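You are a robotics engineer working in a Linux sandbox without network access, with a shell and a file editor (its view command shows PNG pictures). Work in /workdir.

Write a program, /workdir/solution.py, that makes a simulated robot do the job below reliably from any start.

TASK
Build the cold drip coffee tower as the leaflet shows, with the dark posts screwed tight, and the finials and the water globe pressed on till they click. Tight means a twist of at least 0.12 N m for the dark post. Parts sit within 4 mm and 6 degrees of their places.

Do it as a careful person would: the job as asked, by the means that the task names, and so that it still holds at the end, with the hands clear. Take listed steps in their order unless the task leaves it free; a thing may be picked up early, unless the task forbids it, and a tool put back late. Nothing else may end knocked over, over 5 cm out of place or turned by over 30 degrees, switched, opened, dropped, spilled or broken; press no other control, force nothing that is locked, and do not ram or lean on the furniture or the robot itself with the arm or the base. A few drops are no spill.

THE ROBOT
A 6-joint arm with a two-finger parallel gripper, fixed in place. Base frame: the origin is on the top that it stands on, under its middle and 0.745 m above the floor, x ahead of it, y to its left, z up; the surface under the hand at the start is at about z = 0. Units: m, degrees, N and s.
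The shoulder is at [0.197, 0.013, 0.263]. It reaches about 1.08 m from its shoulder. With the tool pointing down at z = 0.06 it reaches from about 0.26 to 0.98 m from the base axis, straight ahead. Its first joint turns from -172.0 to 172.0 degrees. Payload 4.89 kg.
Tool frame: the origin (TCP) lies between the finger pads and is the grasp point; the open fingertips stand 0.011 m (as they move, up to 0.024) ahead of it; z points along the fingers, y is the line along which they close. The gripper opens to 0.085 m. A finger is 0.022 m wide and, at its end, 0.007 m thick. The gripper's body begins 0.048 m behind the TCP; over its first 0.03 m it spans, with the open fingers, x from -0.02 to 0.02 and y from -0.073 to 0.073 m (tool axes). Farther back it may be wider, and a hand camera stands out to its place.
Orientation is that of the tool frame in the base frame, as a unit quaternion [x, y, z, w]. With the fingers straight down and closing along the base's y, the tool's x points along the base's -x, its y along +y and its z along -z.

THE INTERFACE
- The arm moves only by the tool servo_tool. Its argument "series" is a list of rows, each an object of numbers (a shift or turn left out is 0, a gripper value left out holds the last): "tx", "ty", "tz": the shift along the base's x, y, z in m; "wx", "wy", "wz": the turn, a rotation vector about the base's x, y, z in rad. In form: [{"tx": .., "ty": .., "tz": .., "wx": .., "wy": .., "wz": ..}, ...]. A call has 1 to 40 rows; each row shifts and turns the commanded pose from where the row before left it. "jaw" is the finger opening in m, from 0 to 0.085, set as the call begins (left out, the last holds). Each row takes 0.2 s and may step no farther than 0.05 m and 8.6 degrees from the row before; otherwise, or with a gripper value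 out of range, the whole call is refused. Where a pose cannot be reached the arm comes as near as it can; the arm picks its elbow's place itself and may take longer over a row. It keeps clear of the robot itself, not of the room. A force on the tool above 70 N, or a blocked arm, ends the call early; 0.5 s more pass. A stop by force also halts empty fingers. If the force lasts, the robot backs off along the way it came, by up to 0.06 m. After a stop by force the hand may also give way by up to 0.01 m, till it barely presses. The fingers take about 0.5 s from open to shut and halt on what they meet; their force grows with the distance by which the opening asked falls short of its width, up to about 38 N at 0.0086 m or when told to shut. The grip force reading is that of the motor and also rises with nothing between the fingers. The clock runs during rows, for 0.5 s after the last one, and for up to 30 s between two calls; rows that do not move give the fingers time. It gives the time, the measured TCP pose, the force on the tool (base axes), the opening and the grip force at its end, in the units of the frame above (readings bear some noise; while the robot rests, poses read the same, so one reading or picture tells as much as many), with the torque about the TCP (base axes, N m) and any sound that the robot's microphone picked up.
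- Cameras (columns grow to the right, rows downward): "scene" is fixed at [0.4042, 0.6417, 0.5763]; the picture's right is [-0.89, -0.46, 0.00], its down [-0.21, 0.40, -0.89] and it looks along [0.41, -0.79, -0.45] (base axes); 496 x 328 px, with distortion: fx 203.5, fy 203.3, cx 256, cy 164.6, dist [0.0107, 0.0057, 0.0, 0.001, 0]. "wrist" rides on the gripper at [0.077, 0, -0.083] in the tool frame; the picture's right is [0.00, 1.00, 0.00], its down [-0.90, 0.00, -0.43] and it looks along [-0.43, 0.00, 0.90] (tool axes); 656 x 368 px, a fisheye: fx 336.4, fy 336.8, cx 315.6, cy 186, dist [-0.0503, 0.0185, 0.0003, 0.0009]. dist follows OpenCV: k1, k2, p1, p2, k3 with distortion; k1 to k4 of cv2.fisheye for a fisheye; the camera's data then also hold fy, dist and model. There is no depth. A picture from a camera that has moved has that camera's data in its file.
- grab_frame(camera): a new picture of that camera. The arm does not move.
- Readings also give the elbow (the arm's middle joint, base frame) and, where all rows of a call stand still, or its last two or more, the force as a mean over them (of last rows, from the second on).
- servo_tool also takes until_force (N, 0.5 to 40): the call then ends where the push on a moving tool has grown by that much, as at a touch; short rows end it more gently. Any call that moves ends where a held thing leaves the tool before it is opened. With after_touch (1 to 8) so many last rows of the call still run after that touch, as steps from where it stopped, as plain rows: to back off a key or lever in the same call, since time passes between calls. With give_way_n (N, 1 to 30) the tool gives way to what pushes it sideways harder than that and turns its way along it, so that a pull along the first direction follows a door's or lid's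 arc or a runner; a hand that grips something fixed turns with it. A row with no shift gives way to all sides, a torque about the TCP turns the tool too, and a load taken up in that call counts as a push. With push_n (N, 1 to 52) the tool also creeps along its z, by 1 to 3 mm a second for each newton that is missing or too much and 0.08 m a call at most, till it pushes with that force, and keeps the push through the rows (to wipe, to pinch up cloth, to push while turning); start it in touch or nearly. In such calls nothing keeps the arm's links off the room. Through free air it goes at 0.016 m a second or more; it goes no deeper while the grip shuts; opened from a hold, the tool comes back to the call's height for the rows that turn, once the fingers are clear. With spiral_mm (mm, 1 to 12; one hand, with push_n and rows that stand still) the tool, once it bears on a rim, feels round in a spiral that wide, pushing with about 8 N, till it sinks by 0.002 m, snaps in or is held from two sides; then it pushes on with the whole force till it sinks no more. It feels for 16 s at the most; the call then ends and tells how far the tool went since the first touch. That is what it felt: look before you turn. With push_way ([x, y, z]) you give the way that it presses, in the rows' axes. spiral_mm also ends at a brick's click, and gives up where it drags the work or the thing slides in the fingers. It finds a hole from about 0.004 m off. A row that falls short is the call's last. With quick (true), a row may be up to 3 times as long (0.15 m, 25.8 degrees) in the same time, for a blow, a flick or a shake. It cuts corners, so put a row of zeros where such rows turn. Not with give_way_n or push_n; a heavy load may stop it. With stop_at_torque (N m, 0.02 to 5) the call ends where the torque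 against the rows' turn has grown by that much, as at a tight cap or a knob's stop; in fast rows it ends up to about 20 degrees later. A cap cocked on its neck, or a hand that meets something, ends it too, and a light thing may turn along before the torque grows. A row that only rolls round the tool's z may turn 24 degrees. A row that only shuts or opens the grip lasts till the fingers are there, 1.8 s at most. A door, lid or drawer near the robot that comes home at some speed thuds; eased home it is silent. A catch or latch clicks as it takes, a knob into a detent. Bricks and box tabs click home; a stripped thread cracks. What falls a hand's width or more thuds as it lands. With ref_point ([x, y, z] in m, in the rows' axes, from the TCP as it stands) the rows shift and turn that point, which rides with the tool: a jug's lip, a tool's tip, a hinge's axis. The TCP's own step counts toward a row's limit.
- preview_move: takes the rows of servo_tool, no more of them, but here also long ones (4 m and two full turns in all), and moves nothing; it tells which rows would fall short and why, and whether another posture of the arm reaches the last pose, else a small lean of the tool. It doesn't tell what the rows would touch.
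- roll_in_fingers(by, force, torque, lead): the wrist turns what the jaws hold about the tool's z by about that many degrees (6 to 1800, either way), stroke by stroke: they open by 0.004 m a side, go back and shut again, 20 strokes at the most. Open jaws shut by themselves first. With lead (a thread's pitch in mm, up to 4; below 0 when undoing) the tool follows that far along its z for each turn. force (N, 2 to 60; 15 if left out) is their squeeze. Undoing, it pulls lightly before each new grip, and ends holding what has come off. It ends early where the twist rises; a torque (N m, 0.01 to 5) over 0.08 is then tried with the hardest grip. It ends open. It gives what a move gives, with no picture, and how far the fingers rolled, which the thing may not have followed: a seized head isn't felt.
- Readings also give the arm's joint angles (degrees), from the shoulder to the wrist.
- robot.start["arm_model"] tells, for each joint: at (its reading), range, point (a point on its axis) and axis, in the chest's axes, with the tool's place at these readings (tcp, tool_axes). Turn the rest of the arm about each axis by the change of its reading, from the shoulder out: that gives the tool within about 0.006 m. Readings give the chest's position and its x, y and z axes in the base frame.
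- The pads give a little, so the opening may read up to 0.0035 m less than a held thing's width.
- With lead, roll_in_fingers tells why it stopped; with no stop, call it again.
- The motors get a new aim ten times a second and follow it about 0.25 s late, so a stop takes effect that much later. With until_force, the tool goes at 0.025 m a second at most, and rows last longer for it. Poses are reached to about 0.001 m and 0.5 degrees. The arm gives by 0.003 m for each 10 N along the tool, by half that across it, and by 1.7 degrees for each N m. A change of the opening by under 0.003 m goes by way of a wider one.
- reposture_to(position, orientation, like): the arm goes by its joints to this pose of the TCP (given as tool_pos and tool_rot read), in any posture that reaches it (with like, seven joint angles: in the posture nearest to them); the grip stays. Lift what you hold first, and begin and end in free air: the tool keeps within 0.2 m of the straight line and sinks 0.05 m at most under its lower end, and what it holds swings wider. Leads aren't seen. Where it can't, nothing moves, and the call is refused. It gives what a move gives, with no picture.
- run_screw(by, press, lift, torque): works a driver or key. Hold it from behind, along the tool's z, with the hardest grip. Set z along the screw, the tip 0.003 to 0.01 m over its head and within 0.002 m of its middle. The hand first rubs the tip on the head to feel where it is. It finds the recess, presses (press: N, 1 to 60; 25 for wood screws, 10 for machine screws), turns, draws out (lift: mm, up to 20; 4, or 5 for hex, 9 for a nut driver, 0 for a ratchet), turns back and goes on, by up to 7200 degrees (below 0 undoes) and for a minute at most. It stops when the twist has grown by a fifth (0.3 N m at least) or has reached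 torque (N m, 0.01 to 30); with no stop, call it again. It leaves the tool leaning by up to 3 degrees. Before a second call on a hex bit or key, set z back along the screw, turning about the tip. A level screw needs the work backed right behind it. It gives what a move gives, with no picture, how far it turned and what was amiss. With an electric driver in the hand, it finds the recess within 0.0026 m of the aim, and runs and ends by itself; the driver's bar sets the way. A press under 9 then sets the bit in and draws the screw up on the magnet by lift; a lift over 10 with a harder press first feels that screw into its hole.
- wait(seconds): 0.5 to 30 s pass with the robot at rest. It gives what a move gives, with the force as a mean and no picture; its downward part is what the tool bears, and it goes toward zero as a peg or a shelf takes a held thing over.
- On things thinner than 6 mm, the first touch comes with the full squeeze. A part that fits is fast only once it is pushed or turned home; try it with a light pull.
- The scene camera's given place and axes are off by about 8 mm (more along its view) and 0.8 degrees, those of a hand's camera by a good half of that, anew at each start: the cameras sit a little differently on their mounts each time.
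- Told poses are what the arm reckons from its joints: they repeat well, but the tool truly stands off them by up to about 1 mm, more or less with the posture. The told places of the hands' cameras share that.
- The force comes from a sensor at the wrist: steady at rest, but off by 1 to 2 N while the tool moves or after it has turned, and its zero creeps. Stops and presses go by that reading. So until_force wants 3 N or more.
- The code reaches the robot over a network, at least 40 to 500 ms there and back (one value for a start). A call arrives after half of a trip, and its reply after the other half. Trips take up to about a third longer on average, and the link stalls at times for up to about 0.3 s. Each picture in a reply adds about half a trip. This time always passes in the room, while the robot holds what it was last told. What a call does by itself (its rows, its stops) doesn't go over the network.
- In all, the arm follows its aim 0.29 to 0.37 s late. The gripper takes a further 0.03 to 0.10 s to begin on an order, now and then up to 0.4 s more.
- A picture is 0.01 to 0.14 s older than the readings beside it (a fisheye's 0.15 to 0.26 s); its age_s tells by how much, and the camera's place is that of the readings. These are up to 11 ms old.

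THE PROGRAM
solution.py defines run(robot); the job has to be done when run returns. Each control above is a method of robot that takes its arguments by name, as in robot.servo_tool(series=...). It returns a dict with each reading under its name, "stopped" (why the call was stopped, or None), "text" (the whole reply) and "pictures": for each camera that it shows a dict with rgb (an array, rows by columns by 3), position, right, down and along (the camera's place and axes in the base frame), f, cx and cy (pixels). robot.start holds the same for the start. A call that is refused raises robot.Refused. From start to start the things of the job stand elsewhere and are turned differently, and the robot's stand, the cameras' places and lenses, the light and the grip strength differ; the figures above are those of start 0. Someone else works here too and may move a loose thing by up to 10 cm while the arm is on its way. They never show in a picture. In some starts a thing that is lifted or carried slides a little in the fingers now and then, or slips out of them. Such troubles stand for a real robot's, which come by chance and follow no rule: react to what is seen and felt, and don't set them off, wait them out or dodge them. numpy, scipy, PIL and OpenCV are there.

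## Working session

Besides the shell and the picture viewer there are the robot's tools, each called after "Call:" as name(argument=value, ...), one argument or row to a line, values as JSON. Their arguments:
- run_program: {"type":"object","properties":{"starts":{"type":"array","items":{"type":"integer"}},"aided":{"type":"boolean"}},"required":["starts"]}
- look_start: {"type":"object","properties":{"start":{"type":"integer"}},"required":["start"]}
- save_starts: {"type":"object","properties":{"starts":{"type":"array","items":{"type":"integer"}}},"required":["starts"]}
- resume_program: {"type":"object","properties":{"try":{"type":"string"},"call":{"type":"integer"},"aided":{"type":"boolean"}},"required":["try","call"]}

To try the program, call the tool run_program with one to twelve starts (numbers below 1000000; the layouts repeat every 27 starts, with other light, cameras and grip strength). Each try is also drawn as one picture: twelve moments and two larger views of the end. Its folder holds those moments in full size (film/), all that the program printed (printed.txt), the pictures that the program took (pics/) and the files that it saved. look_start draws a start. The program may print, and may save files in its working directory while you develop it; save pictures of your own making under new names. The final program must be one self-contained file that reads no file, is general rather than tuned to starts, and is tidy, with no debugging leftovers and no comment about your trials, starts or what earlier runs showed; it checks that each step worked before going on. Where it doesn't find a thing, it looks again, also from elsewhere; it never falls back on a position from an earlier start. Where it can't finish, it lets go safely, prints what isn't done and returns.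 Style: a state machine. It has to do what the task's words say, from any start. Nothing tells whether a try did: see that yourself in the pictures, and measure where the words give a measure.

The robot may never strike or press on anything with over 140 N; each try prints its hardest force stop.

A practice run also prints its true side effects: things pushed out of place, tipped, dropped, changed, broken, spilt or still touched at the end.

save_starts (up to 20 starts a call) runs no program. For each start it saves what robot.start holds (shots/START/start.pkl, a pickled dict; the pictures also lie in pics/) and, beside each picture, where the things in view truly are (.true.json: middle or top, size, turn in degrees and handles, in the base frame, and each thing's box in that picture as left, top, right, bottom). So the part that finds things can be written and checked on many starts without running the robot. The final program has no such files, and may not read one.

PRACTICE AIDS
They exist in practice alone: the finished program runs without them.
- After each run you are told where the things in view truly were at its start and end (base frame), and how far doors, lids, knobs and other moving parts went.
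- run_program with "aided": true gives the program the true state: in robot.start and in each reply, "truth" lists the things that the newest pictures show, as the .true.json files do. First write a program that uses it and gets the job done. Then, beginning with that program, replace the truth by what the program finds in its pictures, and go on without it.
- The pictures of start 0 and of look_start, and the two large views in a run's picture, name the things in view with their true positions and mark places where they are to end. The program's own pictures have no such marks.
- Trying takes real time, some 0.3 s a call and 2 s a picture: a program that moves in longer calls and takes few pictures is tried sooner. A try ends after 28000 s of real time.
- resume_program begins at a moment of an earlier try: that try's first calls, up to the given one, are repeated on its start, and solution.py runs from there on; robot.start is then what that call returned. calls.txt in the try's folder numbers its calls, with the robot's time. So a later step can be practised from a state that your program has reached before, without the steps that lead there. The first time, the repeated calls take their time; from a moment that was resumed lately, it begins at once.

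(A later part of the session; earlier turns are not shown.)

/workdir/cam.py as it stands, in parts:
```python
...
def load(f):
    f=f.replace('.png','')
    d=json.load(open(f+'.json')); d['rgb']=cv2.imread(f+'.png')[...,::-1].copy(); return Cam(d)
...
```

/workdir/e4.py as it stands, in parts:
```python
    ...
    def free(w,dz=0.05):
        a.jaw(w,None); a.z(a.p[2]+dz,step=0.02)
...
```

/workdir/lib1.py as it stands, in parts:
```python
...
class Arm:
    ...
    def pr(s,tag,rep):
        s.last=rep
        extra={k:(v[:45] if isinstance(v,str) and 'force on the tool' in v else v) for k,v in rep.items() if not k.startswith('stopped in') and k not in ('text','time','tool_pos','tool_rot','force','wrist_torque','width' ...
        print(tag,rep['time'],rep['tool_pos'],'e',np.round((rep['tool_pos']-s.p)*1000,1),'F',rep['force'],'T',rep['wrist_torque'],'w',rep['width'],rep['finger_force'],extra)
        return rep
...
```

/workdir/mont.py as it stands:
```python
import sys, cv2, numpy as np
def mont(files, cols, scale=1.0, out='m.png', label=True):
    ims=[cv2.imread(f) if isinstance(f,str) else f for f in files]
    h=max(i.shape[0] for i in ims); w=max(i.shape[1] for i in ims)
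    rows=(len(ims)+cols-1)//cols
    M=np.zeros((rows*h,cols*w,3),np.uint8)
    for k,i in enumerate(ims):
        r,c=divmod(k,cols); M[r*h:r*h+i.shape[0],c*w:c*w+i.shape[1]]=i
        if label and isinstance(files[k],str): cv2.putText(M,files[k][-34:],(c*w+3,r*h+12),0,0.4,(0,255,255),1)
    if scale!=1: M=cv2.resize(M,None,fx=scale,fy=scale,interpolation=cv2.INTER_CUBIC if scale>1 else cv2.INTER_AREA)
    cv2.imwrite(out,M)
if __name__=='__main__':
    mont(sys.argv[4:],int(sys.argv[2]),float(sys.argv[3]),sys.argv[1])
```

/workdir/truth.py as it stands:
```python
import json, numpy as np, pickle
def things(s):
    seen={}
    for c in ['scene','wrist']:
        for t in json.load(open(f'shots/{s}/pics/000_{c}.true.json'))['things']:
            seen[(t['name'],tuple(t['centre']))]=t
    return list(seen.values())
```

View /workdir/pics/m1.png

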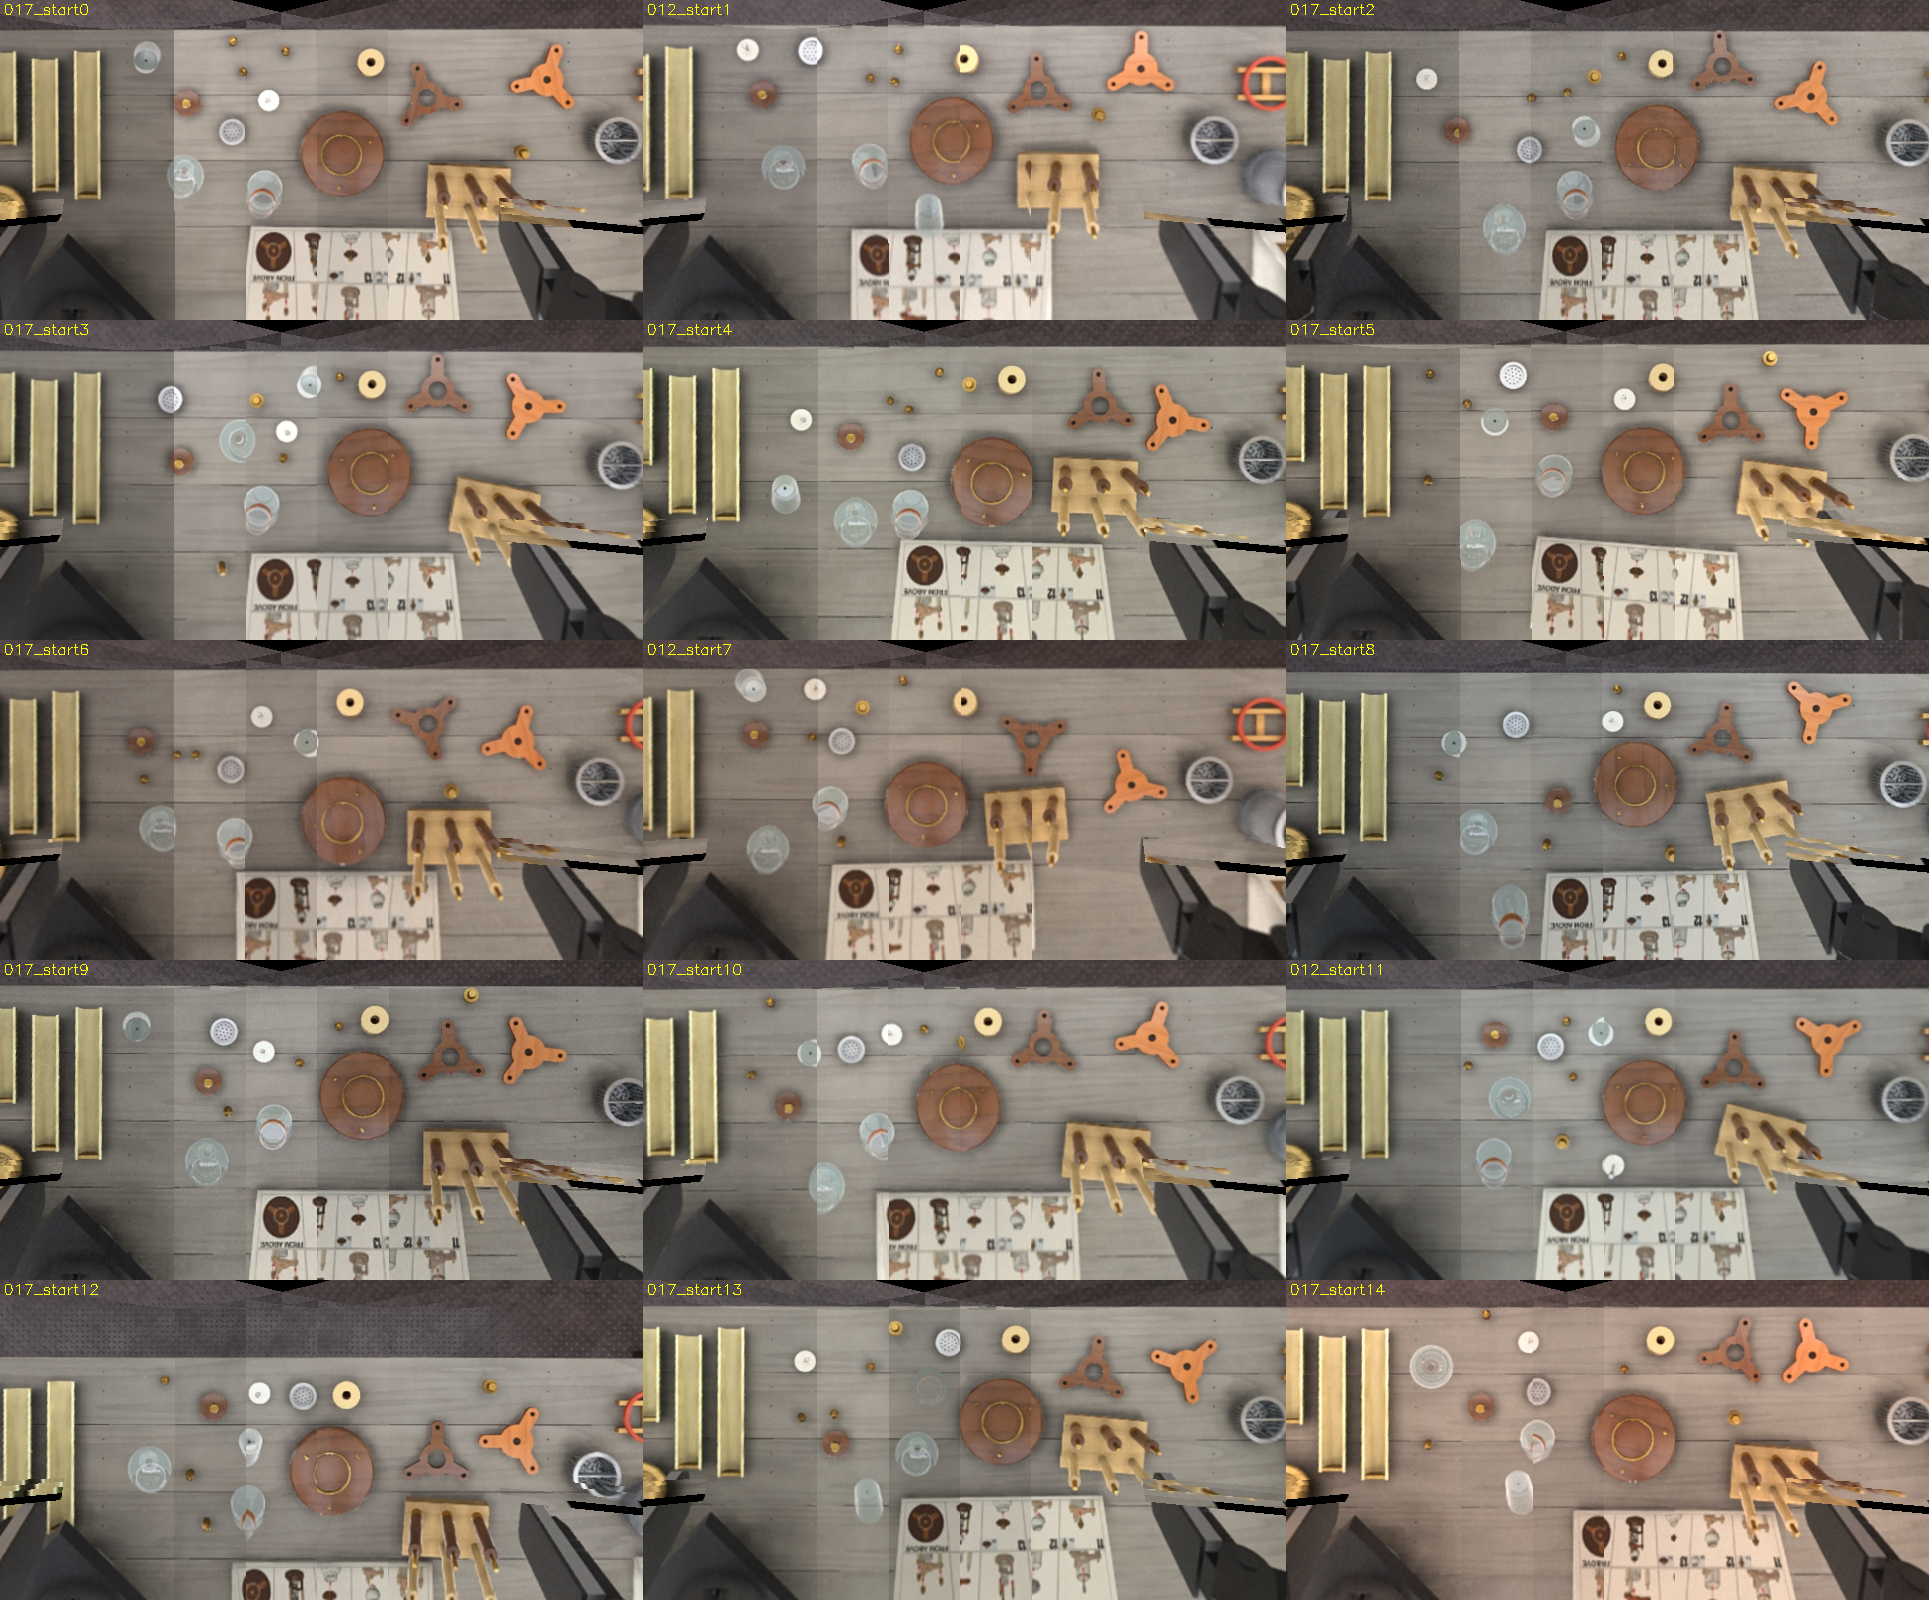

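```bash
cd /workdir; python - <<'EOF'
from truth import things
seen=set()
for t in things(0):
    if t['name'] not in seen: print({k:v for k,v in t.items() if k!='box'})
    seen.add(t['name'])
EOF
cat ba0.py
```

```text
{'name': 'tower base', 'centre': [0.637, -0.17, 0.018], 'size': [0.176, 0.176, 0.035], 'yaw': 131.0, 'tilt': 0, 'foot_top_z': [0.0, 0.035]}
{'name': 'pale post', 'centre': [0.784, -0.477, 0.082], 'size': [0.019, 0.019, 0.124], 'yaw': 132.0, 'tilt': 0, 'foot_top_z': [0.02, 0.144]}
{'name': 'coffee carafe', 'centre': [0.469, -0.109, 0.041], 'size': [0.073, 0.073, 0.082], 'yaw': 132.0, 'tilt': 0, 'foot_top_z': [0.0, 0.082]}
{'name': 'wide ring plate', 'centre': [0.853, -0.229, 0.005], 'size': [0.136, 0.122, 0.01], 'yaw': -147.0, 'tilt': 0, 'foot_top_z': [0.0, 0.01]}
{'name': 'grounds glass', 'centre': [0.482, 0.256, 0.035], 'size': [0.052, 0.052, 0.07], 'yaw': 124.0, 'tilt': 0, 'foot_top_z': [0.0, 0.07]}
{'name': 'ceramic filter', 'centre': [0.606, 0.015, 0.025], 'size': [0.044, 0.044, 0.049], 'yaw': -88.0, 'tilt': 0, 'foot_top_z': [0.0, 0.049]}
{'name': 'drip dish', 'centre': [0.505, 0.025, 0.009], 'size': [0.054, 0.054, 0.017], 'yaw': 139.0, 'tilt': 0, 'foot_top_z': [0.0, 0.017]}
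{'name': 'valve plate', 'centre': [1.033, -0.357, 0.005], 'size': [0.136, 0.122, 0.01], 'yaw': 57.0, 'tilt': 0, 'foot_top_z': [0.0, 0.01]}
{'name': 'drip valve', 'centre': [0.9, -0.423, 0.026], 'size': [0.028, 0.028, 0.052], 'yaw': -46.0, 'tilt': 0, 'foot_top_z': [0.0, 0.052]}
{'name': 'globe lid', 'centre': [0.481, 0.133, 0.016], 'size': [0.056, 0.056, 0.031], 'yaw': 115.0, 'tilt': 0, 'foot_top_z': [0.0, 0.031]}
{'name': 'dark post', 'centre': [0.829, -0.437, 0.079], 'size': [0.023, 0.023, 0.118], 'yaw': 132.0, 'tilt': 0, 'foot_top_z': [0.02, 0.138]}
{'name': 'brass finial', 'centre': [0.61, 0.096, 0.013], 'size': [0.018, 0.018, 0.025], 'yaw': 144.0, 'tilt': 0, 'foot_top_z': [0.0, 0.025]}
from cam import *
import glob
from scipy.spatial.transform import Rotation as Rot
from scipy.optimize import least_squares
fs=sorted(glob.glob('runs/008_start0/pics/*wrist.png')); fs=[f for f in fs if '/000_' not in f]
C=[load(f) for f in fs]
sift=cv2.SIFT_create(contrastThreshold=0.02,enable_precise_upscale=True)
K=[]
for c in C:
    g=cv2.cvtColor(c.rgb,cv2.COLOR_RGB2GRAY); m=np.full(g.shape,255,np.uint8); m[235:,:200]=0; m[235:,410:]=0
    k,d=sift.detectAndCompute(g,m); K.append((np.array([p.pt for p in k]),d))
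M=[]
bf=cv2.BFMatcher()
for i in range(len(C)):
    for j in range(i):
        for a,b in bf.knnMatch(K[i][1],K[j][1],k=2):
            if a.distance<0.65*b.distance:
                u,v=K[i][0][a.queryIdx],K[j][0][a.trainIdx]
                X=tri([(C[i],u),(C[j],v)])
                if X[2]>-0.03 and X[2]<0.35 and np.linalg.norm(X-C[i].pos)<0.6 and np.linalg.norm(X-C[i].pos)>0.1 and np.linalg.norm(C[i].proj(X)-u)<14: M.append((i,j,C[i].ray(u)@C[i].R,C[j].ray(v)@C[j].R))
print(len(M))
I=np.array([m[0] for m in M]);J=np.array([m[1] for m in M]);U=np.array([m[2] for m in M]);V=np.array([m[3] for m in M])
R=np.array([c.R for c in C]);P=np.array([c.pos for c in C])
def res(x):
    dR=Rot.from_rotvec(x[:3]).as_matrix(); RR=R@dR; PP=P+R@x[3:6]
    u=np.einsum('nij,nj->ni',RR[I],U); v=np.einsum('nij,nj->ni',RR[J],V); b=PP[J]-PP[I]; b/=np.linalg.norm(b,axis=1)[:,None]
    n1=np.cross(b,u); n2=np.cross(b,v)
    return (n1*v).sum(1)/np.sqrt((n1**2).sum(1)+(n2**2).sum(1))*336
print(np.median(abs(res(np.zeros(6)))))
r=least_squares(res,np.zeros(6),loss='cauchy',f_scale=1.0,x_scale=0.001)
r=least_squares(res,r.x,loss='cauchy',f_scale=0.3,x_scale=0.001)
print(np.degrees(r.x[:3]),r.x[3:]*1000,np.median(abs(res(r.x))),np.sqrt(np.diag(np.linalg.inv(r.jac.T@r.jac)))*0.3*1000)
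np.save('cal0.npy',r.x)
```

```bash
mkdir -p /workdir/src; cd /workdir/src; cat > a_geometry.py <<'EOF'
"""Builds the cold drip coffee tower with a six-joint arm and its wrist camera."""
import itertools
from dataclasses import dataclass, field

import cv2
import numpy as np
from scipy.optimize import least_squares
from scipy.spatial.transform import Rotation

MM = 0.001
UP = np.array([0.0, 0.0, 1.0])


# ---------------------------------------------------------------- geometry

def polar(degrees, length=1.0):
    """The level vector (or vectors) of that heading and length."""
    angle = np.radians(degrees)
    return np.stack([length * np.cos(angle), length * np.sin(angle), 0 * angle * length], -1)


def heading(vector):
    return np.degrees(np.arctan2(vector[..., 1], vector[..., 0]))


def wrap(degrees, period=360.0):
    return (degrees + period / 2) % period - period / 2


def unit(vector):
    return vector / (np.linalg.norm(vector, axis=-1, keepdims=True) + 1e-12)


def turn(axes, degrees):
    return Rotation.from_euler(axes, degrees, degrees=True).as_matrix()


class Pose:
    """A place p and a rotation matrix R."""

    def __init__(self, p=(0, 0, 0), R=np.eye(3)):
        self.p = np.array(p, float)
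        self.R = R

    def __matmul__(self, other):
        return Pose(self(other.p), self.R @ other.R)

    def __call__(self, points):
        return np.asarray(points) @ self.R.T + self.p

    def local(self, points):
        return (np.asarray(points) - self.p) @ self.R

    def inverse(self):
        return Pose(-self.p @ self.R, self.R.T)

    def shifted(self, shift):
        return Pose(self.p + shift, self.R)

    def twisted(self, twist, pivot):
        """Shifted by twist[:3] and turned by twist[3:] about the pivot."""
        R = Rotation.from_rotvec(twist[3:]).as_matrix()
        return Pose(pivot + R @ (self.p - pivot) + twist[:3], R @ self.R)

    @property
    def yaw(self):
        return heading(self.R[:, 0])

    @property
    def lean(self):
        return np.degrees(np.arccos(np.clip(self.R[2, 2], -1, 1)))


def standing(place, yaw=0.0):
    return Pose(place, turn('z', yaw))


def ray_hits(points, eye, cylinders):
    """Which points are hidden from the eye by upright cylinders (x, y, radius, bottom, top)."""
    x, y, radius, bottom, top = (column[:, None] for column in np.asarray(cylinders).T)
    way = eye - points + 1e-9
    dx, dy = points[:, 0] - x, points[:, 1] - y
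    square = way[:, 0] ** 2 + way[:, 1] ** 2
    middle = -(dx * way[:, 0] + dy * way[:, 1]) / square
    spread = middle ** 2 - (dx ** 2 + dy ** 2 - radius ** 2) / square
    half = np.sqrt(np.maximum(spread, 0))
    low, high = (bottom - points[:, 2]) / way[:, 2], (top - points[:, 2]) / way[:, 2]
    enter = np.maximum(np.maximum(middle - half, np.minimum(low, high)), 0)
    leave = np.minimum(np.minimum(middle + half, np.maximum(low, high)), 1)
    return (leave > enter).any(0)


# ---------------------------------------------------------------- shapes
# An edge sample is a row of: point, tangent, the normals of the two faces that meet there, and
# whether the edge shows even where it is not on the outline. Sizes are given in mm.

def edge_rows(points, tangents, normal_a, normal_b, shows):
    columns = np.broadcast_arrays(points * MM, tangents, normal_a, normal_b)
    rows = np.concatenate(columns, -1).reshape(-1, 12)
    return np.c_[rows, np.full(len(rows), shows)]


def round_of(radius):
    """Outward and tangent directions at even steps round a circle."""
    angles = np.linspace(0, 360, int(np.clip(4 * radius, 20, 180)), endpoint=False)
    return polar(angles), polar(angles + 90)


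def rim(radius, height, at=(0, 0, 0), facing=UP):
    """A circle that shows on a surface: a crease, a lip or a change of colour."""
    out, along = round_of(radius)
    return edge_rows(radius * out + height * UP + at, along, facing, facing, True)


def turned(profile, at=(0, 0, 0)):
    """Edge samples of a solid of revolution; the profile holds (radius, height), from below."""
    corners = np.array([(0, profile[0][1]), *profile, (0, profile[-1][1])], float)
    steps = np.diff(corners, axis=0)
    normals = unit(steps[:, ::-1] * [1, -1])
    rows = []
    for (radius, height), before, after in zip(corners[1:-1], normals, normals[1:]):
        if before[0] * after[1] - before[1] * after[0] > 0:
            out, along = round_of(radius)
            rows.append(edge_rows(radius * out + height * UP + at, along,
                                  before[0] * out + before[1] * UP,
                                  after[0] * out + after[1] * UP, False))
    angles = np.arange(0.0, 360, 5)
    for start, step, normal in zip(corners, steps, normals):
        count = int(abs(step[1]) / 1.5)
        for radius, height in start + np.outer((np.arange(count) + 0.5) / max(count, 1), step):
            rows.append(edge_rows(polar(angles, radius) + height * UP + at,
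                                  unit(polar(angles, step[0]) + step[1] * UP),
                                  polar(angles - 2.5, normal[0]) + normal[1] * UP,
                                  polar(angles + 2.5, normal[0]) + normal[1] * UP, False))
    return np.vstack(rows)


def slab(outline, thickness):
    """Edge samples of a flat plate; the outline runs anticlockwise in short steps."""
    along = unit(np.roll(outline, -1, 0) - np.roll(outline, 1, 0))
    out = np.cross(along, UP)
    return np.vstack([edge_rows(outline + thickness * UP, along, UP, out, False),
                      edge_rows(outline, along, out, -UP, False)])


class Shape:
    """Edges to see a thing by, a hull of cylinders to keep clear of, and its profile."""

    def __init__(self, hull, profile=None, edges=(), clear=False, symmetry=0):
        self.hull = np.array(hull, float) * MM
        self.edges = np.vstack([*edges, *([turned(profile)] if profile else [])])
        self.clear = clear
        self.symmetry = symmetry
        self.height = self.hull[:, 4].max()
        self.radius = (np.hypot(*self.hull[:, :2].T) + self.hull[:, 2]).max()
        self.core = [np.array([0, 0, min(r0, r1) - 0.5, z0 + 0.2, z1 - 0.2]) * MM
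                     for (r0, z0), (r1, z1) in zip(profile or [], (profile or [])[1:])
                     if z1 - z0 > 0.5 and min(r0, r1) > 1]

    def contour(self, eye):
        """The points and tangents of the edges that show from the eye (all in own axes)."""
        sight = eye - self.edges[:, :3]
        a = np.einsum('ij,ij->i', sight, self.edges[:, 6:9]) > 0
        b = np.einsum('ij,ij->i', sight, self.edges[:, 9:12]) > 0
        marked = self.edges[:, 12] > 0
        seen = self.edges[(a != b) | marked & (a | self.clear)]
        if self.core:
            seen = seen[~ray_hits(seen[:, :3], eye, self.core) | (seen[:, 12] > 0) & self.clear]
        return seen[:, :3], seen[:, 3:6]


def stack(*layers):
    """A hull of coaxial cylinders from (radius, top) pairs."""
    bottoms = [0] + [top for _, top in layers]
    return [(0, 0, radius, bottom, top) for (radius, top), bottom in zip(layers, bottoms)]


POST_CIRCLE = 64
CORNERS = (0.0, 120.0, 240.0)


def three_armed_plate(hole):
    hub, half = 33.5, 12.8
    side = np.c_[np.arange(np.sqrt(hub ** 2 - half ** 2), POST_CIRCLE, 1.5)] * [1, 0, 0]
    root = np.degrees(np.arcsin(half / hub))
    arm = np.vstack([side - [0, half, 0],
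                     polar(np.linspace(-90, 90, 27), half) + [POST_CIRCLE, 0, 0],
                     side[::-1] + [0, half, 0],
                     polar(np.linspace(root, 120 - root, 30)[1:-1], hub)])
    outline = np.vstack([arm @ turn('z', corner).T for corner in CORNERS])
    holes = [rim(4.6, 10, polar(corner, POST_CIRCLE)) for corner in CORNERS]
    hull = [(*polar(corner, reach)[:2], half + 1, 0, 10)
            for corner in CORNERS for reach in (38, 51, POST_CIRCLE)]
    return Shape(hull + stack((hub, 10)), edges=[slab(outline, 10), rim(hole, 10), *holes],
                 symmetry=120)


def post_rack(length=174, width=114):
    corners = np.array([(-1, -1, 0), (1, -1, 0), (1, 1, 0), (-1, 1, 0)]) * [length / 2, width / 2, 0]
    outline = np.vstack([np.linspace(a, b, 50, endpoint=False)
                         for a, b in zip(corners, np.roll(corners, -1, 0))])
    hull = [(x, y, radius, 0, top) for x in (-60, 0, 60) for y in (-30, 30)
            for radius, top in ((38, 20), (4, 36))]
    return Shape(hull, edges=[slab(outline, 20)], symmetry=180)


def tower_base():
    studs = [turned([(3, 24), (3, 35)], polar(corner, POST_CIRCLE)) for corner in CORNERS]
    return Shape(stack((88, 25), (42, 29)), [(88, 0), (88, 24)],
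                 [rim(38.5, 28), rim(41.5, 28), *studs], symmetry=120)


SHAPES = {
    'base': tower_base(),
    'rack': post_rack(),
    'block': Shape(stack((25, 30)), [(25, 0), (25, 30)], [rim(8, 30)]),
    'dark post': Shape(stack((11.5, 92), (4, 118)), [(11.5, 0), (11.5, 92), (4, 92), (4, 118)]),
    'pale post': Shape(stack((9.5, 104), (4, 124)), [(9.5, 0), (9.5, 104), (4, 104), (4, 124)]),
    'carafe': Shape(stack((36.5, 52), (25, 82)),
                    [(34, 0), (36.5, 4), (36.5, 40), (22, 58), (23.5, 59), (23.5, 73), (22, 73), (23.5, 82)],
                    [rim(23.5, 73), rim(23.5, 82)], clear=True),
    'ring plate': three_armed_plate(18.7),
    'glass': Shape(stack((26, 70)), [(17.5, 0), (17.5, 8), (26, 8), (26, 70)], [rim(26, 70)], clear=True),
    'filter': Shape(stack((22, 4), (5, 49)), [(22, 0), (22, 4), (2.3, 4), (2.3, 35), (4.8, 37), (4.8, 49)]),
    'dish': Shape(stack((27, 17)), [(22, 0), (22, 6), (27, 6), (27, 17)], [rim(21, 17)]),
    'valve plate': three_armed_plate(8),
    'finial': Shape(stack((9, 25)), [(9, 0), (9, 14), (7.5, 19), (4, 23), (2, 25)]),
    'valve': Shape(stack((7.5, 29), (14, 39), (7.5, 52)),
                   [(1.5, 0), (7.3, 15), (7.3, 29), (14, 29), (14, 39), (7.5, 39), (7.5, 52)]),
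    'globe': Shape(stack((19, 12), (41, 62), (26, 79)),
                   [(19, 0), (19, 12), (30, 16), (38, 25), (41, 37), (38, 50), (30, 60), (26, 63), (26, 79)],
                   [rim(26, 79)], clear=True),
    'lid': Shape(stack((28, 16), (8.5, 31)),
                 [(22, 0), (22, 6), (28, 6), (28, 9), (6, 16), (6, 19), (8.5, 21), (8.5, 28), (5, 31)]),
}
EOF
cat > b_vision.py <<'EOF'


# ---------------------------------------------------------------- vision

CAMERA_MOUNT = Pose((0.077, 0, -0.0828),
                    np.array([(0, 1, 0), (-0.9026, 0, -0.4305), (-0.4305, 0, 0.9026)]).T)


def sample(image, pixels):
    """The image's values at these pixels, interpolated; zero outside it."""
    flat = np.asarray(pixels, np.float32).reshape(-1, 2)
    padded = np.resize(flat, (-(-max(len(flat), 1) // 512), 512, 2))
    values = cv2.remap(image, padded, None, cv2.INTER_LINEAR).reshape(-1, *image.shape[2:])
    return values[:len(flat)].reshape(*np.shape(pixels)[:-1], *image.shape[2:])


def fingertip_advance(width):
    """How far the fingertips stand ahead of the TCP at that opening."""
    return 0.011 + 0.057 * (np.sqrt(1 - ((width / 2 - 0.0055) / 0.057) ** 2) - np.cos(np.radians(40)))


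def edge_tensor(colour):
    """The colour gradient's structure tensor (xx, xy, yy), with hue weighing more than shade."""
    grey = colour.mean(2, keepdims=True)
    image = cv2.GaussianBlur(grey + 2 * (colour - grey), (0, 0), 0.7)
    dx = cv2.Scharr(image, -1, 1, 0) / 32
    dy = cv2.Scharr(image, -1, 0, 1) / 32
    return np.dstack([(dx * dx).mean(2), (dx * dy).mean(2), (dy * dy).mean(2)])


def edge_field(tensor, faint=0.025):
    """Edge strength from 0 to 1, as a vector of twice the edge normal's angle."""
    xx, xy, yy = np.moveaxis(tensor, 2, 0)
    return np.dstack([xx - yy, 2 * xy]) / (xx + yy + faint ** 2)[..., None]


class View:
    """A wrist picture with its camera, the tool's pose and the opening when it was taken."""

    def __init__(self, picture, width, correction=Pose()):
        left, _, right = np.linalg.svd(np.array([picture[k] for k in ('right', 'down', 'along')]).T)
        self.told = Pose(picture['position'], left @ right)
        self.tool = self.told @ CAMERA_MOUNT.inverse()
        self.focal = np.array([picture['f'], picture['fy']])
        self.centre = np.array([picture['cx'], picture['cy']])
        self.lens = np.r_[picture['dist'][::-1], 1]
        self.width = width
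        self.rgb = picture['rgb']
        self.correct(correction)
        self.colour = self.rgb.astype(np.float32) / self.table_colour()
        self.tensor = edge_tensor(self.colour)
        self.edges = edge_field(self.tensor)

    def correct(self, correction):
        """Applies the measured error of the camera's mount, and masks the fingers anew."""
        self.camera = self.told @ correction
        self.free = np.zeros(self.rgb.shape[:2], np.float32)
        self.free[3:-3, 3:-3] = 1
        tip, pad = fingertip_advance(self.width), self.width / 2
        blocks = [(0.012, -0.0005, 0.009, 0.001, -0.04), (0.012, 0.002, 0.017, -0.018, -0.04),
                  (0.021, -0.002, 0.032, -0.035, -0.06)]
        for side, (half, inner, outer, front, back) in itertools.product((-1, 1), blocks):
            box = itertools.product((-half, half), (side * (pad + inner), side * (pad + outer)),
                                    (tip + front, tip + back))
            pixels = self.project(self.tool(list(box))).round().astype(np.int32)
            cv2.fillConvexPoly(self.free, cv2.convexHull(pixels), 0)

    def table_colour(self):
        """The commonest near-grey colour of the picture."""
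        pixels = self.rgb[::4, ::4][self.free[::4, ::4] > 0].astype(np.float32) + 1
        logs = np.log(pixels)
        greyish = (np.ptp(logs, axis=1) < 0.35) & (pixels[:, 1] > 70) & (pixels[:, 1] < 200)
        return np.median(pixels[greyish] if greyish.any() else pixels, axis=0)

    def project(self, points, camera=None):
        local = (camera or self.camera).local(points)
        off_axis = np.hypot(local[..., 0], local[..., 1]) + 1e-12
        angle = np.minimum(np.arctan2(off_axis, local[..., 2]), 1.6)
        scale = angle * np.polyval(self.lens, angle ** 2) / off_axis
        return local[..., :2] * scale[..., None] * self.focal + self.centre

    def sight(self, pixels):
        """The directions of these pixels' rays, in the camera's axes."""
        flat = (pixels - self.centre) / self.focal
        angle = bent = np.linalg.norm(flat, axis=-1, keepdims=True)
        for _ in range(6):
            angle = bent / np.polyval(self.lens, angle ** 2)
        return np.concatenate([unit(flat) * np.sin(angle), np.cos(angle)], -1)

    def outline(self, shape, pose, others=()):
        """The edge points of a shape that this view should show, with their normals in it."""
        points, tangents = shape.contour(pose.local(self.camera.p))
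        points, tangents = pose(points), tangents @ pose.R.T
        pixels = self.project(points)
        along = self.project(points + MM * tangents) - pixels
        shown = sample(self.free, pixels) > 0.99
        for other in others:
            if shown.any():
                hull = other.shape.hull + np.array([0, 0, 1.5, 1, 0]) * MM
                shown[shown] = ~ray_hits(other.pose.local(points[shown]),
                                         other.pose.local(self.camera.p), hull)
        return points[shown], unit(along[shown])[:, ::-1] * [1, -1]

    def agreement(self, pixels, normals, edges=None):
        """From -1 to 1: how well an edge with that normal shows at each pixel."""
        doubled = np.stack([normals[:, 0] ** 2 - normals[:, 1] ** 2, 2 * normals[:, 0] * normals[:, 1]], -1)
        return (sample(self.edges if edges is None else edges, pixels) * doubled).sum(-1)

    def nearest_edges(self, pixels, normals, reach):
        """The distance along each normal to the likeliest edge, and that edge's weight."""
        steps = np.arange(-reach - 1, reach + 1.01, 0.5)
        tensors = sample(self.tensor, pixels[:, None] + steps[:, None] * normals[:, None])
        nx, ny = normals.T[:, :, None]
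        slope = np.sqrt(np.maximum(tensors[..., 0] * nx * nx + 2 * tensors[..., 1] * nx * ny
                                   + tensors[..., 2] * ny * ny, 0))
        before, here, after = slope[:, :-4], slope[:, 2:-2], slope[:, 4:]
        peaks = (here >= slope[:, 1:-3]) & (here > slope[:, 3:-1]) & (2 * here > before + after)
        best = np.argmax(peaks * here * np.exp(-(steps[2:-2] / reach) ** 2), axis=1)
        before, here, after, found = (a[np.arange(len(best)), best] for a in (before, here, after, peaks))
        fine = np.clip(0.5 * (after - before) / np.maximum(2 * here - before - after, 1e-6), -0.5, 0.5)
        offsets = steps[2:-2][best] + fine
        weights = self.agreement(pixels + offsets[:, None] * normals, normals)
        return offsets, found * np.maximum(weights, 0) ** 2


def freedoms(axes=np.eye(3), **spreads):
    """The ways a pose may be off, as twists of one spread: x, y, z in mm, rx, ry, rz in degrees."""
    twists = np.zeros((len(spreads), 6))
    for twist, (name, spread) in zip(twists, spreads.items()):
        axis = axes[:, 'xyz'.index(name[-1])]
        twist[:] = np.r_[0 * axis, np.radians(spread) * axis] if name[0] == 'r' else np.r_[spread * MM * axis, 0 * axis]
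    return twists


@dataclass
class Fit:
    pose: Pose
    score: float
    points: int


def fit(shape, start, views, twists, others=(), pivot=None):
    """Moves a shape by up to some 2.5 spreads along the twists till its edges match the views."""
    pivot = start.p if pivot is None else pivot

    def linearise(amounts):
        pose = start.twisted(amounts @ twists, pivot)
        for view in views:
            points, normals = view.outline(shape, pose, others)
            pixels = view.project(points)
            moves = twists[:, None, :3] + np.cross(twists[:, None, 3:], points - pivot - amounts @ twists[:, :3])
            yield view, pixels, normals, (view.project(points + 0.01 * moves) - pixels) / 0.01

    amounts = np.zeros(len(twists))
    seen = [entry for entry in linearise(amounts) if len(entry[1])]
    if sum(len(entry[1]) for entry in seen) < 12:
        return Fit(start, 0.0, 0)

    swing = np.max([np.linalg.norm(slopes, axis=2).mean(1) for *_, slopes in seen], axis=0)
    counts = np.ceil(2.5 * swing / 1.5)
    while np.prod(2 * counts + 1) > 6000:
        counts[np.argmax(counts)] -= 1
    trials = np.stack(np.meshgrid(*[np.linspace(-2.5, 2.5, 2 * int(n) + 1) for n in counts]), -1)
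    trials = trials.reshape(-1, len(twists))
    blur = float(np.clip(np.max(2.5 * swing / counts) / 2, 0.7, 3))
    total, used = 0, 0
    for view, pixels, normals, slopes in seen:
        some = slice(None, None, 1 + len(pixels) // 100)
        moved = pixels[some] + np.tensordot(trials, slopes[:, some], 1)
        total = total + view.agreement(moved, normals[some], cv2.GaussianBlur(view.edges, (0, 0), blur)).sum(1)
        used += moved.shape[1]
    amounts = trials[np.argmax(total / used - 0.008 * (trials ** 2).sum(1))]

    for reach in (2 * blur + 1.5, 3.0, 2.5, 2.0, 2.0, 1.5):
        normal, pull = np.eye(len(twists)), -amounts
        for view, pixels, normals, slopes in linearise(amounts):
            if len(pixels):
                offsets, weights = view.nearest_edges(pixels, normals, reach)
                rows = (slopes * normals).sum(2)
                weighted = rows * weights / (1 + (2.5 * offsets / reach) ** 2) / 3
                normal, pull = normal + weighted @ rows.T, pull + weighted @ offsets
        amounts = amounts + np.linalg.solve(normal, pull)
    marks = np.concatenate([view.agreement(pixels, normals) for view, pixels, normals, _ in linearise(amounts)])
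    return Fit(start.twisted(amounts @ twists, pivot), float(marks.sum() / max(len(marks), 12)), len(marks))


def measure_mount(views):
    """The error of the camera's mount, from spots on the table that several views share."""
    sift = cv2.SIFT_create(contrastThreshold=0.02, enable_precise_upscale=True)
    features = []
    for view in views:
        spots, marks = sift.detectAndCompute(cv2.cvtColor(view.rgb, cv2.COLOR_RGB2GRAY),
                                             cv2.erode(view.free, np.ones((9, 9))).astype(np.uint8))
        if len(spots) > 1:
            features.append((view.told, view.sight(np.array([spot.pt for spot in spots])), marks))
    pairs = []
    for (told_a, rays_a, marks_a), (told_b, rays_b, marks_b) in itertools.combinations(features, 2):
        matches = np.array([(best.queryIdx, best.trainIdx) for best, second
                            in cv2.BFMatcher().knnMatch(marks_a, marks_b, k=2)
                            if best.distance < 0.7 * second.distance]).reshape(-1, 2).astype(int)
        pairs.append((told_a, rays_a[matches[:, 0]], told_b, rays_b[matches[:, 1]]))

    def misses(error):
        correction = Pose().twisted(error * MM, np.zeros(3))
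        result = []
        for told_a, rays_a, told_b, rays_b in pairs:
            a, b = told_a @ correction, told_b @ correction
            u, v, between = rays_a @ a.R.T, rays_b @ b.R.T, unit(b.p - a.p)
            plane_u, plane_v = np.cross(between, u), np.cross(between, v)
            result.append((plane_u * v).sum(1) / np.sqrt((plane_u ** 2 + plane_v ** 2).sum(1)))
        return np.r_[np.concatenate(result) * views[0].focal[0], error / 30]

    error = np.zeros(6)
    for scale in (2.0, 0.3):
        error = least_squares(misses, error, loss='cauchy', f_scale=scale).x
    return Pose().twisted(error * MM, np.zeros(3))
EOF
cd ..; cat > dev.py <<'EOF'
import glob,pickle,json,sys,time
src=''.join(open(f).read() for f in sorted(glob.glob('/workdir/src/[a-w]_*.py')))
open('/tmp/sol_dev.py','w').write(src); sys.path.insert(0,'/tmp')
from sol_dev import *
from mont import mont
NAMES={'tower base':'base','coffee carafe':'carafe','wide ring plate':'ring plate','grounds glass':'glass','ceramic filter':'filter','drip dish':'dish','drip valve':'valve','globe lid':'lid','brass finial':'finial','water globe':'globe'}
def true_pose(t):
    k=NAMES.get(t['name'],t['name']); p=np.array([*t['centre'][:2],t['foot_top_z'][0]]); yaw=t['yaw']+90
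    if 'plate' in k: p=p-polar(yaw,0.016)
    return k,standing(p,yaw)
def loadv(f,corr=Pose()):
    d=pickle.load(open(f,'rb')); v=View(d['pic'],d['last']['width'],corr); v.truth=d['truth']; return v
SURV=sorted(glob.glob('runs/012_*')+glob.glob('runs/017_*'),key=lambda d:int(d.split('start')[1]))
def survey(d,corr=Pose()): return [loadv(f'{d}/{n}{i}.pkl',corr) for n in('sv','cal') for i in range(5)]
def truths(views):
    s={}
    for v in views:
        for t in v.truth or []: s[(t['name'],tuple(t['centre']))]=true_pose(t)
    return list(s.values())
def crop(view,items,size=None,zoom=5,others=(),mask=False,centre=None):
    px=[view.project(view.outline(s,p,others)[0]) for s,p in items]
    a=np.vstack(px) if centre is None else None
    if centre is None:
        if not len(a): return np.zeros((10,10,3),np.uint8)
        centre=(a.max(0)+a.min(0))/2; size=size or int(np.ptp(a,axis=0).max()+16)
    o=np.round(np.array(centre)-size/2).astype(int); zoom=zoom if zoom<50 else zoom/size
    rgb=view.rgb[...,::-1].copy()
    if mask: rgb[view.free==0]=rgb[view.free==0]//2+np.array([60,0,0],np.uint8)
    M=np.array([[zoom,0,-o[0]*zoom],[0,zoom,-o[1]*zoom]],float); im=cv2.warpAffine(rgb,M,(int(size*zoom),)*2,flags=cv2.INTER_CUBIC)
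    for q in px:
        for u in q: cv2.circle(im,tuple(np.round((u-o)*zoom*8).astype(int)),8,(0,255,0),-1,cv2.LINE_AA,3)
    return im
EOF
cat > t1.py <<'EOF'
from dev import *
C={}
for d in SURV:
    V=survey(d); t=time.time(); c=measure_mount(V); t=time.time()-t; C[d]=(c.p,c.R)
    for v in V: v.correct(c)
    T=truths(V); out=[]
    for k,p in T:
        if k in('base','ring plate','valve plate','dish','filter'):
            f=fit(SHAPES[k],p,V,freedoms(x=2,y=2,z=2,**({'rz':2} if SHAPES[k].symmetry else {})))
            out.append('%s %s %.2f'%(k[:4],np.round((f.pose.p-p.p)*1000,1),f.score))
    print(d[9:],'%.1fs'%t,np.round(CAMERA_MOUNT.R@c.p*1000,1),*out)
pickle.dump(C,open('cals.pkl','wb'))
EOF
python t1.py
```

```text
start0 1.0s [ 3.5  5.3 -5.1] base [ 0.2  0.1 -2.1] 0.80 ring [ 0.5  0.6 -0.2] 0.86 filt [-0.   0.9  2. ] 0.78 dish [ 0.3  0.3 -0.5] 0.79 valv [ 0.8 -0.3  0. ] 0.84
start1 1.1s [-1.5 -1.4  6.1] base [-0.7 -0.1 -4. ] 0.78 ring [ 0.4  0.2 -1.9] 0.83 filt [-0.8  1.7  0.8] 0.71 dish [-0.3  1.7 -1. ] 0.71 valv [ 0.2  0.3 -1.3] 0.83
start2 1.1s [ 0.1 -6.5 -5.1] base [-1.   0.3 -4.2] 0.79 ring [-1.1 -0.3 -2.8] 0.84 filt [-0.7  0.6  0.4] 0.72 dish [-1.4  0.3 -1.7] 0.80 valv [-1.  -0.3 -2.7] 0.86
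start3 1.0s [0.  1.1 4. ] base [-1.  -0.1 -4.6] 0.80 ring [-1.1 -0.4 -3.3] 0.84 filt [-0.5  0.7  0.2] 0.80 dish [ 0.1 -0.2 -1.4] 0.77 valv [ 0.3 -0.3 -3.3] 0.88
start4 1.0s [-6.1  4.9  5.5] base [-0.2  0.5 -2.2] 0.81 ring [-0.4  0.4 -0.7] 0.85 filt [-0.9  0.5  1.7] 0.76 dish [-0.1  0.7 -0.5] 0.80 valv [ 0.8  1.1 -1. ] 0.85
start5 1.0s [-6.2 -7.3  1. ] base [ 0.8  2.  -1.9] 0.80 ring [ 1.5  1.4 -0.3] 0.84 filt [2.1 2.4 2.5] 0.77 dish [1.5 2.7 0.7] 0.75 valv [ 2.8  1.2 -0.8] 0.85
start6 1.2s [ 0.5 -4.4  1.1] base [ 0.3 -0.4 -1.8] 0.76 ring [ 0.4  0.1 -0.3] 0.84 filt [0.3 0.1 2.1] 0.75 dish [-0.5  0.5 -0.5] 0.81 valv [ 0.6  0.4 -0.4] 0.83
start7 1.1s [ 2.8  6.2 -6.8] base [ 0.2 -0.8 -1.4] 0.77 ring [ 1.2 -0.5  0.2] 0.83 filt [1.  0.1 2.2] 0.73 dish [ 0.9 -0.1  0. ] 0.77 valv [ 1.  -1.2  0.4] 0.79
start8 0.9s [ 2.6  0.7 -7.1] base [-0.2  0.9 -2.9] 0.81 ring [-0.2  0.5 -1.5] 0.86 filt [-0.2  0.9  0.8] 0.78 dish [ 0.5  0.9 -1.2] 0.81 valv [-0.1  0.6 -1.6] 0.88
start9 0.9s [-0.1  1.   5.5] base [ 0.8 -0.6 -0.2] 0.80 ring [ 1.8 -0.4  1.9] 0.85 filt [ 0.8 -0.2  3.5] 0.80 dish [ 1.4 -0.   1.7] 0.80 valv [ 2.3 -0.8  1.5] 0.88
start10 1.1s [-0.6  3.2  6.5] base [-0.6  0.8 -4.2] 0.79 ring [ 0.1  0.7 -2.4] 0.85 filt [ 0.3  0.8 -0.4] 0.78 dish [-0.   1.  -1.8] 0.80 valv [ 0.1  0.7 -1.8] 0.84
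start11 1.0s [ 1.   0.6 -5.3] base [-0.4 -0.5 -3.3] 0.79 ring [-0.1 -0.7 -2.2] 0.84 filt [-0.3 -0.3  0.5] 0.74 dish [ 0.   0.4 -1.3] 0.80 valv [ 0.7 -1.2 -2.8] 0.85
start12 1.0s [ 4.2 -0.9  8.2] base [ 0.2 -0.8 -1.7] 0.80 ring [ 0.6 -0.5 -0.4] 0.81 filt [0.9 0.5 1.7] 0.78 dish [ 1.1 -0.5 -0.3] 0.80 valv [ 0.6 -0.8 -0.2] 0.84
start13 1.1s [-3.9  2.  -1. ] base [-0.8 -0.7 -3.8] 0.80 ring [-0.3 -0.5 -2.1] 0.84 filt [-1.1 -0.4  1.3] 0.74 dish [-0.6  0.3 -2.1] 0.76 valv [ 0.5 -0.9 -2.1] 0.84
start14 1.1s [-2.9 -1.9  3.8] base [-0.9 -0.2 -3.8] 0.80 ring [-0.1  0.5 -2. ] 0.84 filt [-1.2  0.5  0.5] 0.74 dish [-0.6  0.4 -1.7] 0.80 valv [ 0.4  0.1 -2.4] 0.85
```

```bash
cd /workdir; python - <<'EOF'
import re
s=open('src/b_vision.py').read()
s=s.replace('''def measure_mount(views):
    """The error of the camera's mount, from spots on the table that several views share."""''','''def measure_mount(views, shape, pose):
    """The error of the camera's mount, from spots that several views share.

    These tell little of the camera's height, so that is set by a shape that stands on the table.
    """''')
s=s[:s.index("    def misses(error):")]+'''    def correction(error):
        """Shifts the camera along the tool's axes (mm) and turns it (mrad)."""
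        return Pose(error[:3] * MM @ CAMERA_MOUNT.R, Rotation.from_rotvec(error[3:] * MM).as_matrix())

    def misses(error, depth, weight):
        result = [error / 30, [(error[2] - depth) * weight]]
        for told_a, rays_a, told_b, rays_b in pairs:
            a, b = told_a @ correction(error), told_b @ correction(error)
            u, v, between = rays_a @ a.R.T, rays_b @ b.R.T, unit(b.p - a.p)
            plane_u, plane_v = np.cross(between, u), np.cross(between, v)
            result.append((plane_u * v).sum(1) / np.sqrt((plane_u ** 2 + plane_v ** 2).sum(1))
                          * views[0].focal[0])
        return np.concatenate(result)

    error, weight = np.zeros(6), 0
    for scale in (2.0, 0.3, 0.3, 0.3):
        error = least_squares(misses, error, loss='cauchy', f_scale=scale, args=(error[2], weight)).x
        for view in views:
            view.correct(correction(error))
        pose = fit(shape, pose, views, freedoms(x=3, y=3, z=3, rz=3)).pose
        error[2] += pose.p[2]
        pose, weight = pose.shifted(-pose.p[2] * UP), 100
    return correction(error)
'''
open('src/b_vision.py','w').write(s)
EOF
cat > t1.py <<'EOF'
from dev import *
C={}
for d in SURV:
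    V=survey(d); T=truths(V); ref=sys.argv[1]; t=time.time(); c=measure_mount(V,SHAPES[ref],dict(T)[ref]); t=time.time()-t; C[d]=(c.p,c.R)
    for v in V: v.correct(c)
    out=[]
    for k,p in T:
        if k in('base','ring plate','valve plate','dish','filter'):
            f=fit(SHAPES[k],p,V,freedoms(x=2,y=2,z=2,**({'rz':2} if SHAPES[k].symmetry else {})))
            out.append('%s %s'%(k[:4],np.round((f.pose.p-p.p)*1000,1)))
    print(d[9:],'%.1fs'%t,np.round(CAMERA_MOUNT.R@c.p*1000,1),*out)
pickle.dump(C,open('cals.pkl','wb'))
EOF
python t1.py 'ring plate' | head -8
cat >> dev.py <<'EOF'
def cal(d): return Pose(*pickle.load(open('/workdir/cals.pkl','rb'))[d])
EOF
cat > t2.py <<'EOF'
from dev import *
c=cal('runs/017_start0'); T=truths(survey('runs/017_start0'))+[('globe',standing((.3786,.0382,0)))]
ims=[]
for k,names in [('base','base0 base_l'),('carafe','carafe carafe1'),('globe','globe1 globe2'),('glass','glass glass1'),('filter','filter1'),('dish','dish1'),('lid','lid1'),('valve','valve1')]:
    V=[loadv(f'runs/008_start0/{n}.pkl',c) for n in names.split()]
    p=dict(T)[k]
    for t in V[0].truth:
        if true_pose(t)[0]==k: p=true_pose(t)[1]
    f=fit(SHAPES[k],p,V,freedoms(x=2,y=2,**({'rz':2} if SHAPES[k].symmetry else {}))); print(k,np.round((f.pose.p-p.p)*1000,1),f.score)
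    ims+=[crop(v,[(SHAPES[k],f.pose)],zoom=480) for v in V]
mont(ims,4,1,'pics/m1.png')
EOF
python t2.py
```

```text
start0 2.2s [ 3.5  5.3 -5.1] base [ 0.2  0.1 -2.1] ring [ 0.5  0.6 -0.3] filt [-0.   0.9  2. ] dish [ 0.3  0.3 -0.5] valv [ 0.8 -0.3  0. ]
start1 2.1s [-1.6 -1.4  5.9] base [-0.7 -0.1 -3.5] ring [ 0.4  0.2 -1.8] filt [-0.8  1.7  1. ] dish [-0.3  1.7 -0.9] valv [ 0.2  0.3 -1.2]
start2 3.1s [ 0.1 -6.5 -5.1] base [-1.   0.3 -4.2] ring [-1.2 -0.3 -2.8] filt [-0.7  0.6  0.3] dish [-1.4  0.3 -1.7] valv [-1.  -0.3 -2.7]
start3 2.2s [0.  1.1 3.8] base [-1.  -0.1 -4.5] ring [-1.1 -0.4 -3.1] filt [-0.5  0.7  0.3] dish [ 0.1 -0.2 -1.2] valv [ 0.3 -0.4 -3.2]
start4 2.1s [-6.1  4.9  5.5] base [-0.2  0.5 -2.3] ring [-0.4  0.4 -0.8] filt [-0.9  0.5  1.6] dish [-0.1  0.7 -0.6] valv [ 0.8  1.2 -1.1]
start5 2.0s [-6.2 -7.3  1.1] base [ 0.8  2.  -2. ] ring [ 1.5  1.4 -0.3] filt [2.1 2.4 2.5] dish [1.6 2.7 0.6] valv [ 2.8  1.2 -0.8]
start6 2.2s [ 0.5 -4.4  1.1] base [ 0.3 -0.4 -1.8] ring [ 0.4  0.1 -0.3] filt [0.3 0.1 2.1] dish [-0.5  0.5 -0.6] valv [ 0.6  0.4 -0.4]
start7 2.1s [ 2.8  6.2 -6.4] base [ 0.2 -0.8 -1.7] ring [ 1.2 -0.5 -0.2] filt [1.  0.1 1.8] dish [ 1.  -0.1 -0.4] valv [ 0.9 -1.1  0.1]Traceback (most recent call last):
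  File "/workdir/t2.py", line 5, in <module>
    V=[loadv(f'runs/008_start0/{n}.pkl',c) for n in names.split()]
       ~~~~~^^^^^^^^^^^^^^^^^^^^^^^^^^^^^^
  File "/workdir/dev.py", line 12, in loadv
    d=pickle.load(open(f,'rb')); v=View(d['pic'],d['last']['width'],corr); v.truth=d['truth']; return v
                                                 ~^^^^^^^^
KeyError: 'last'
```

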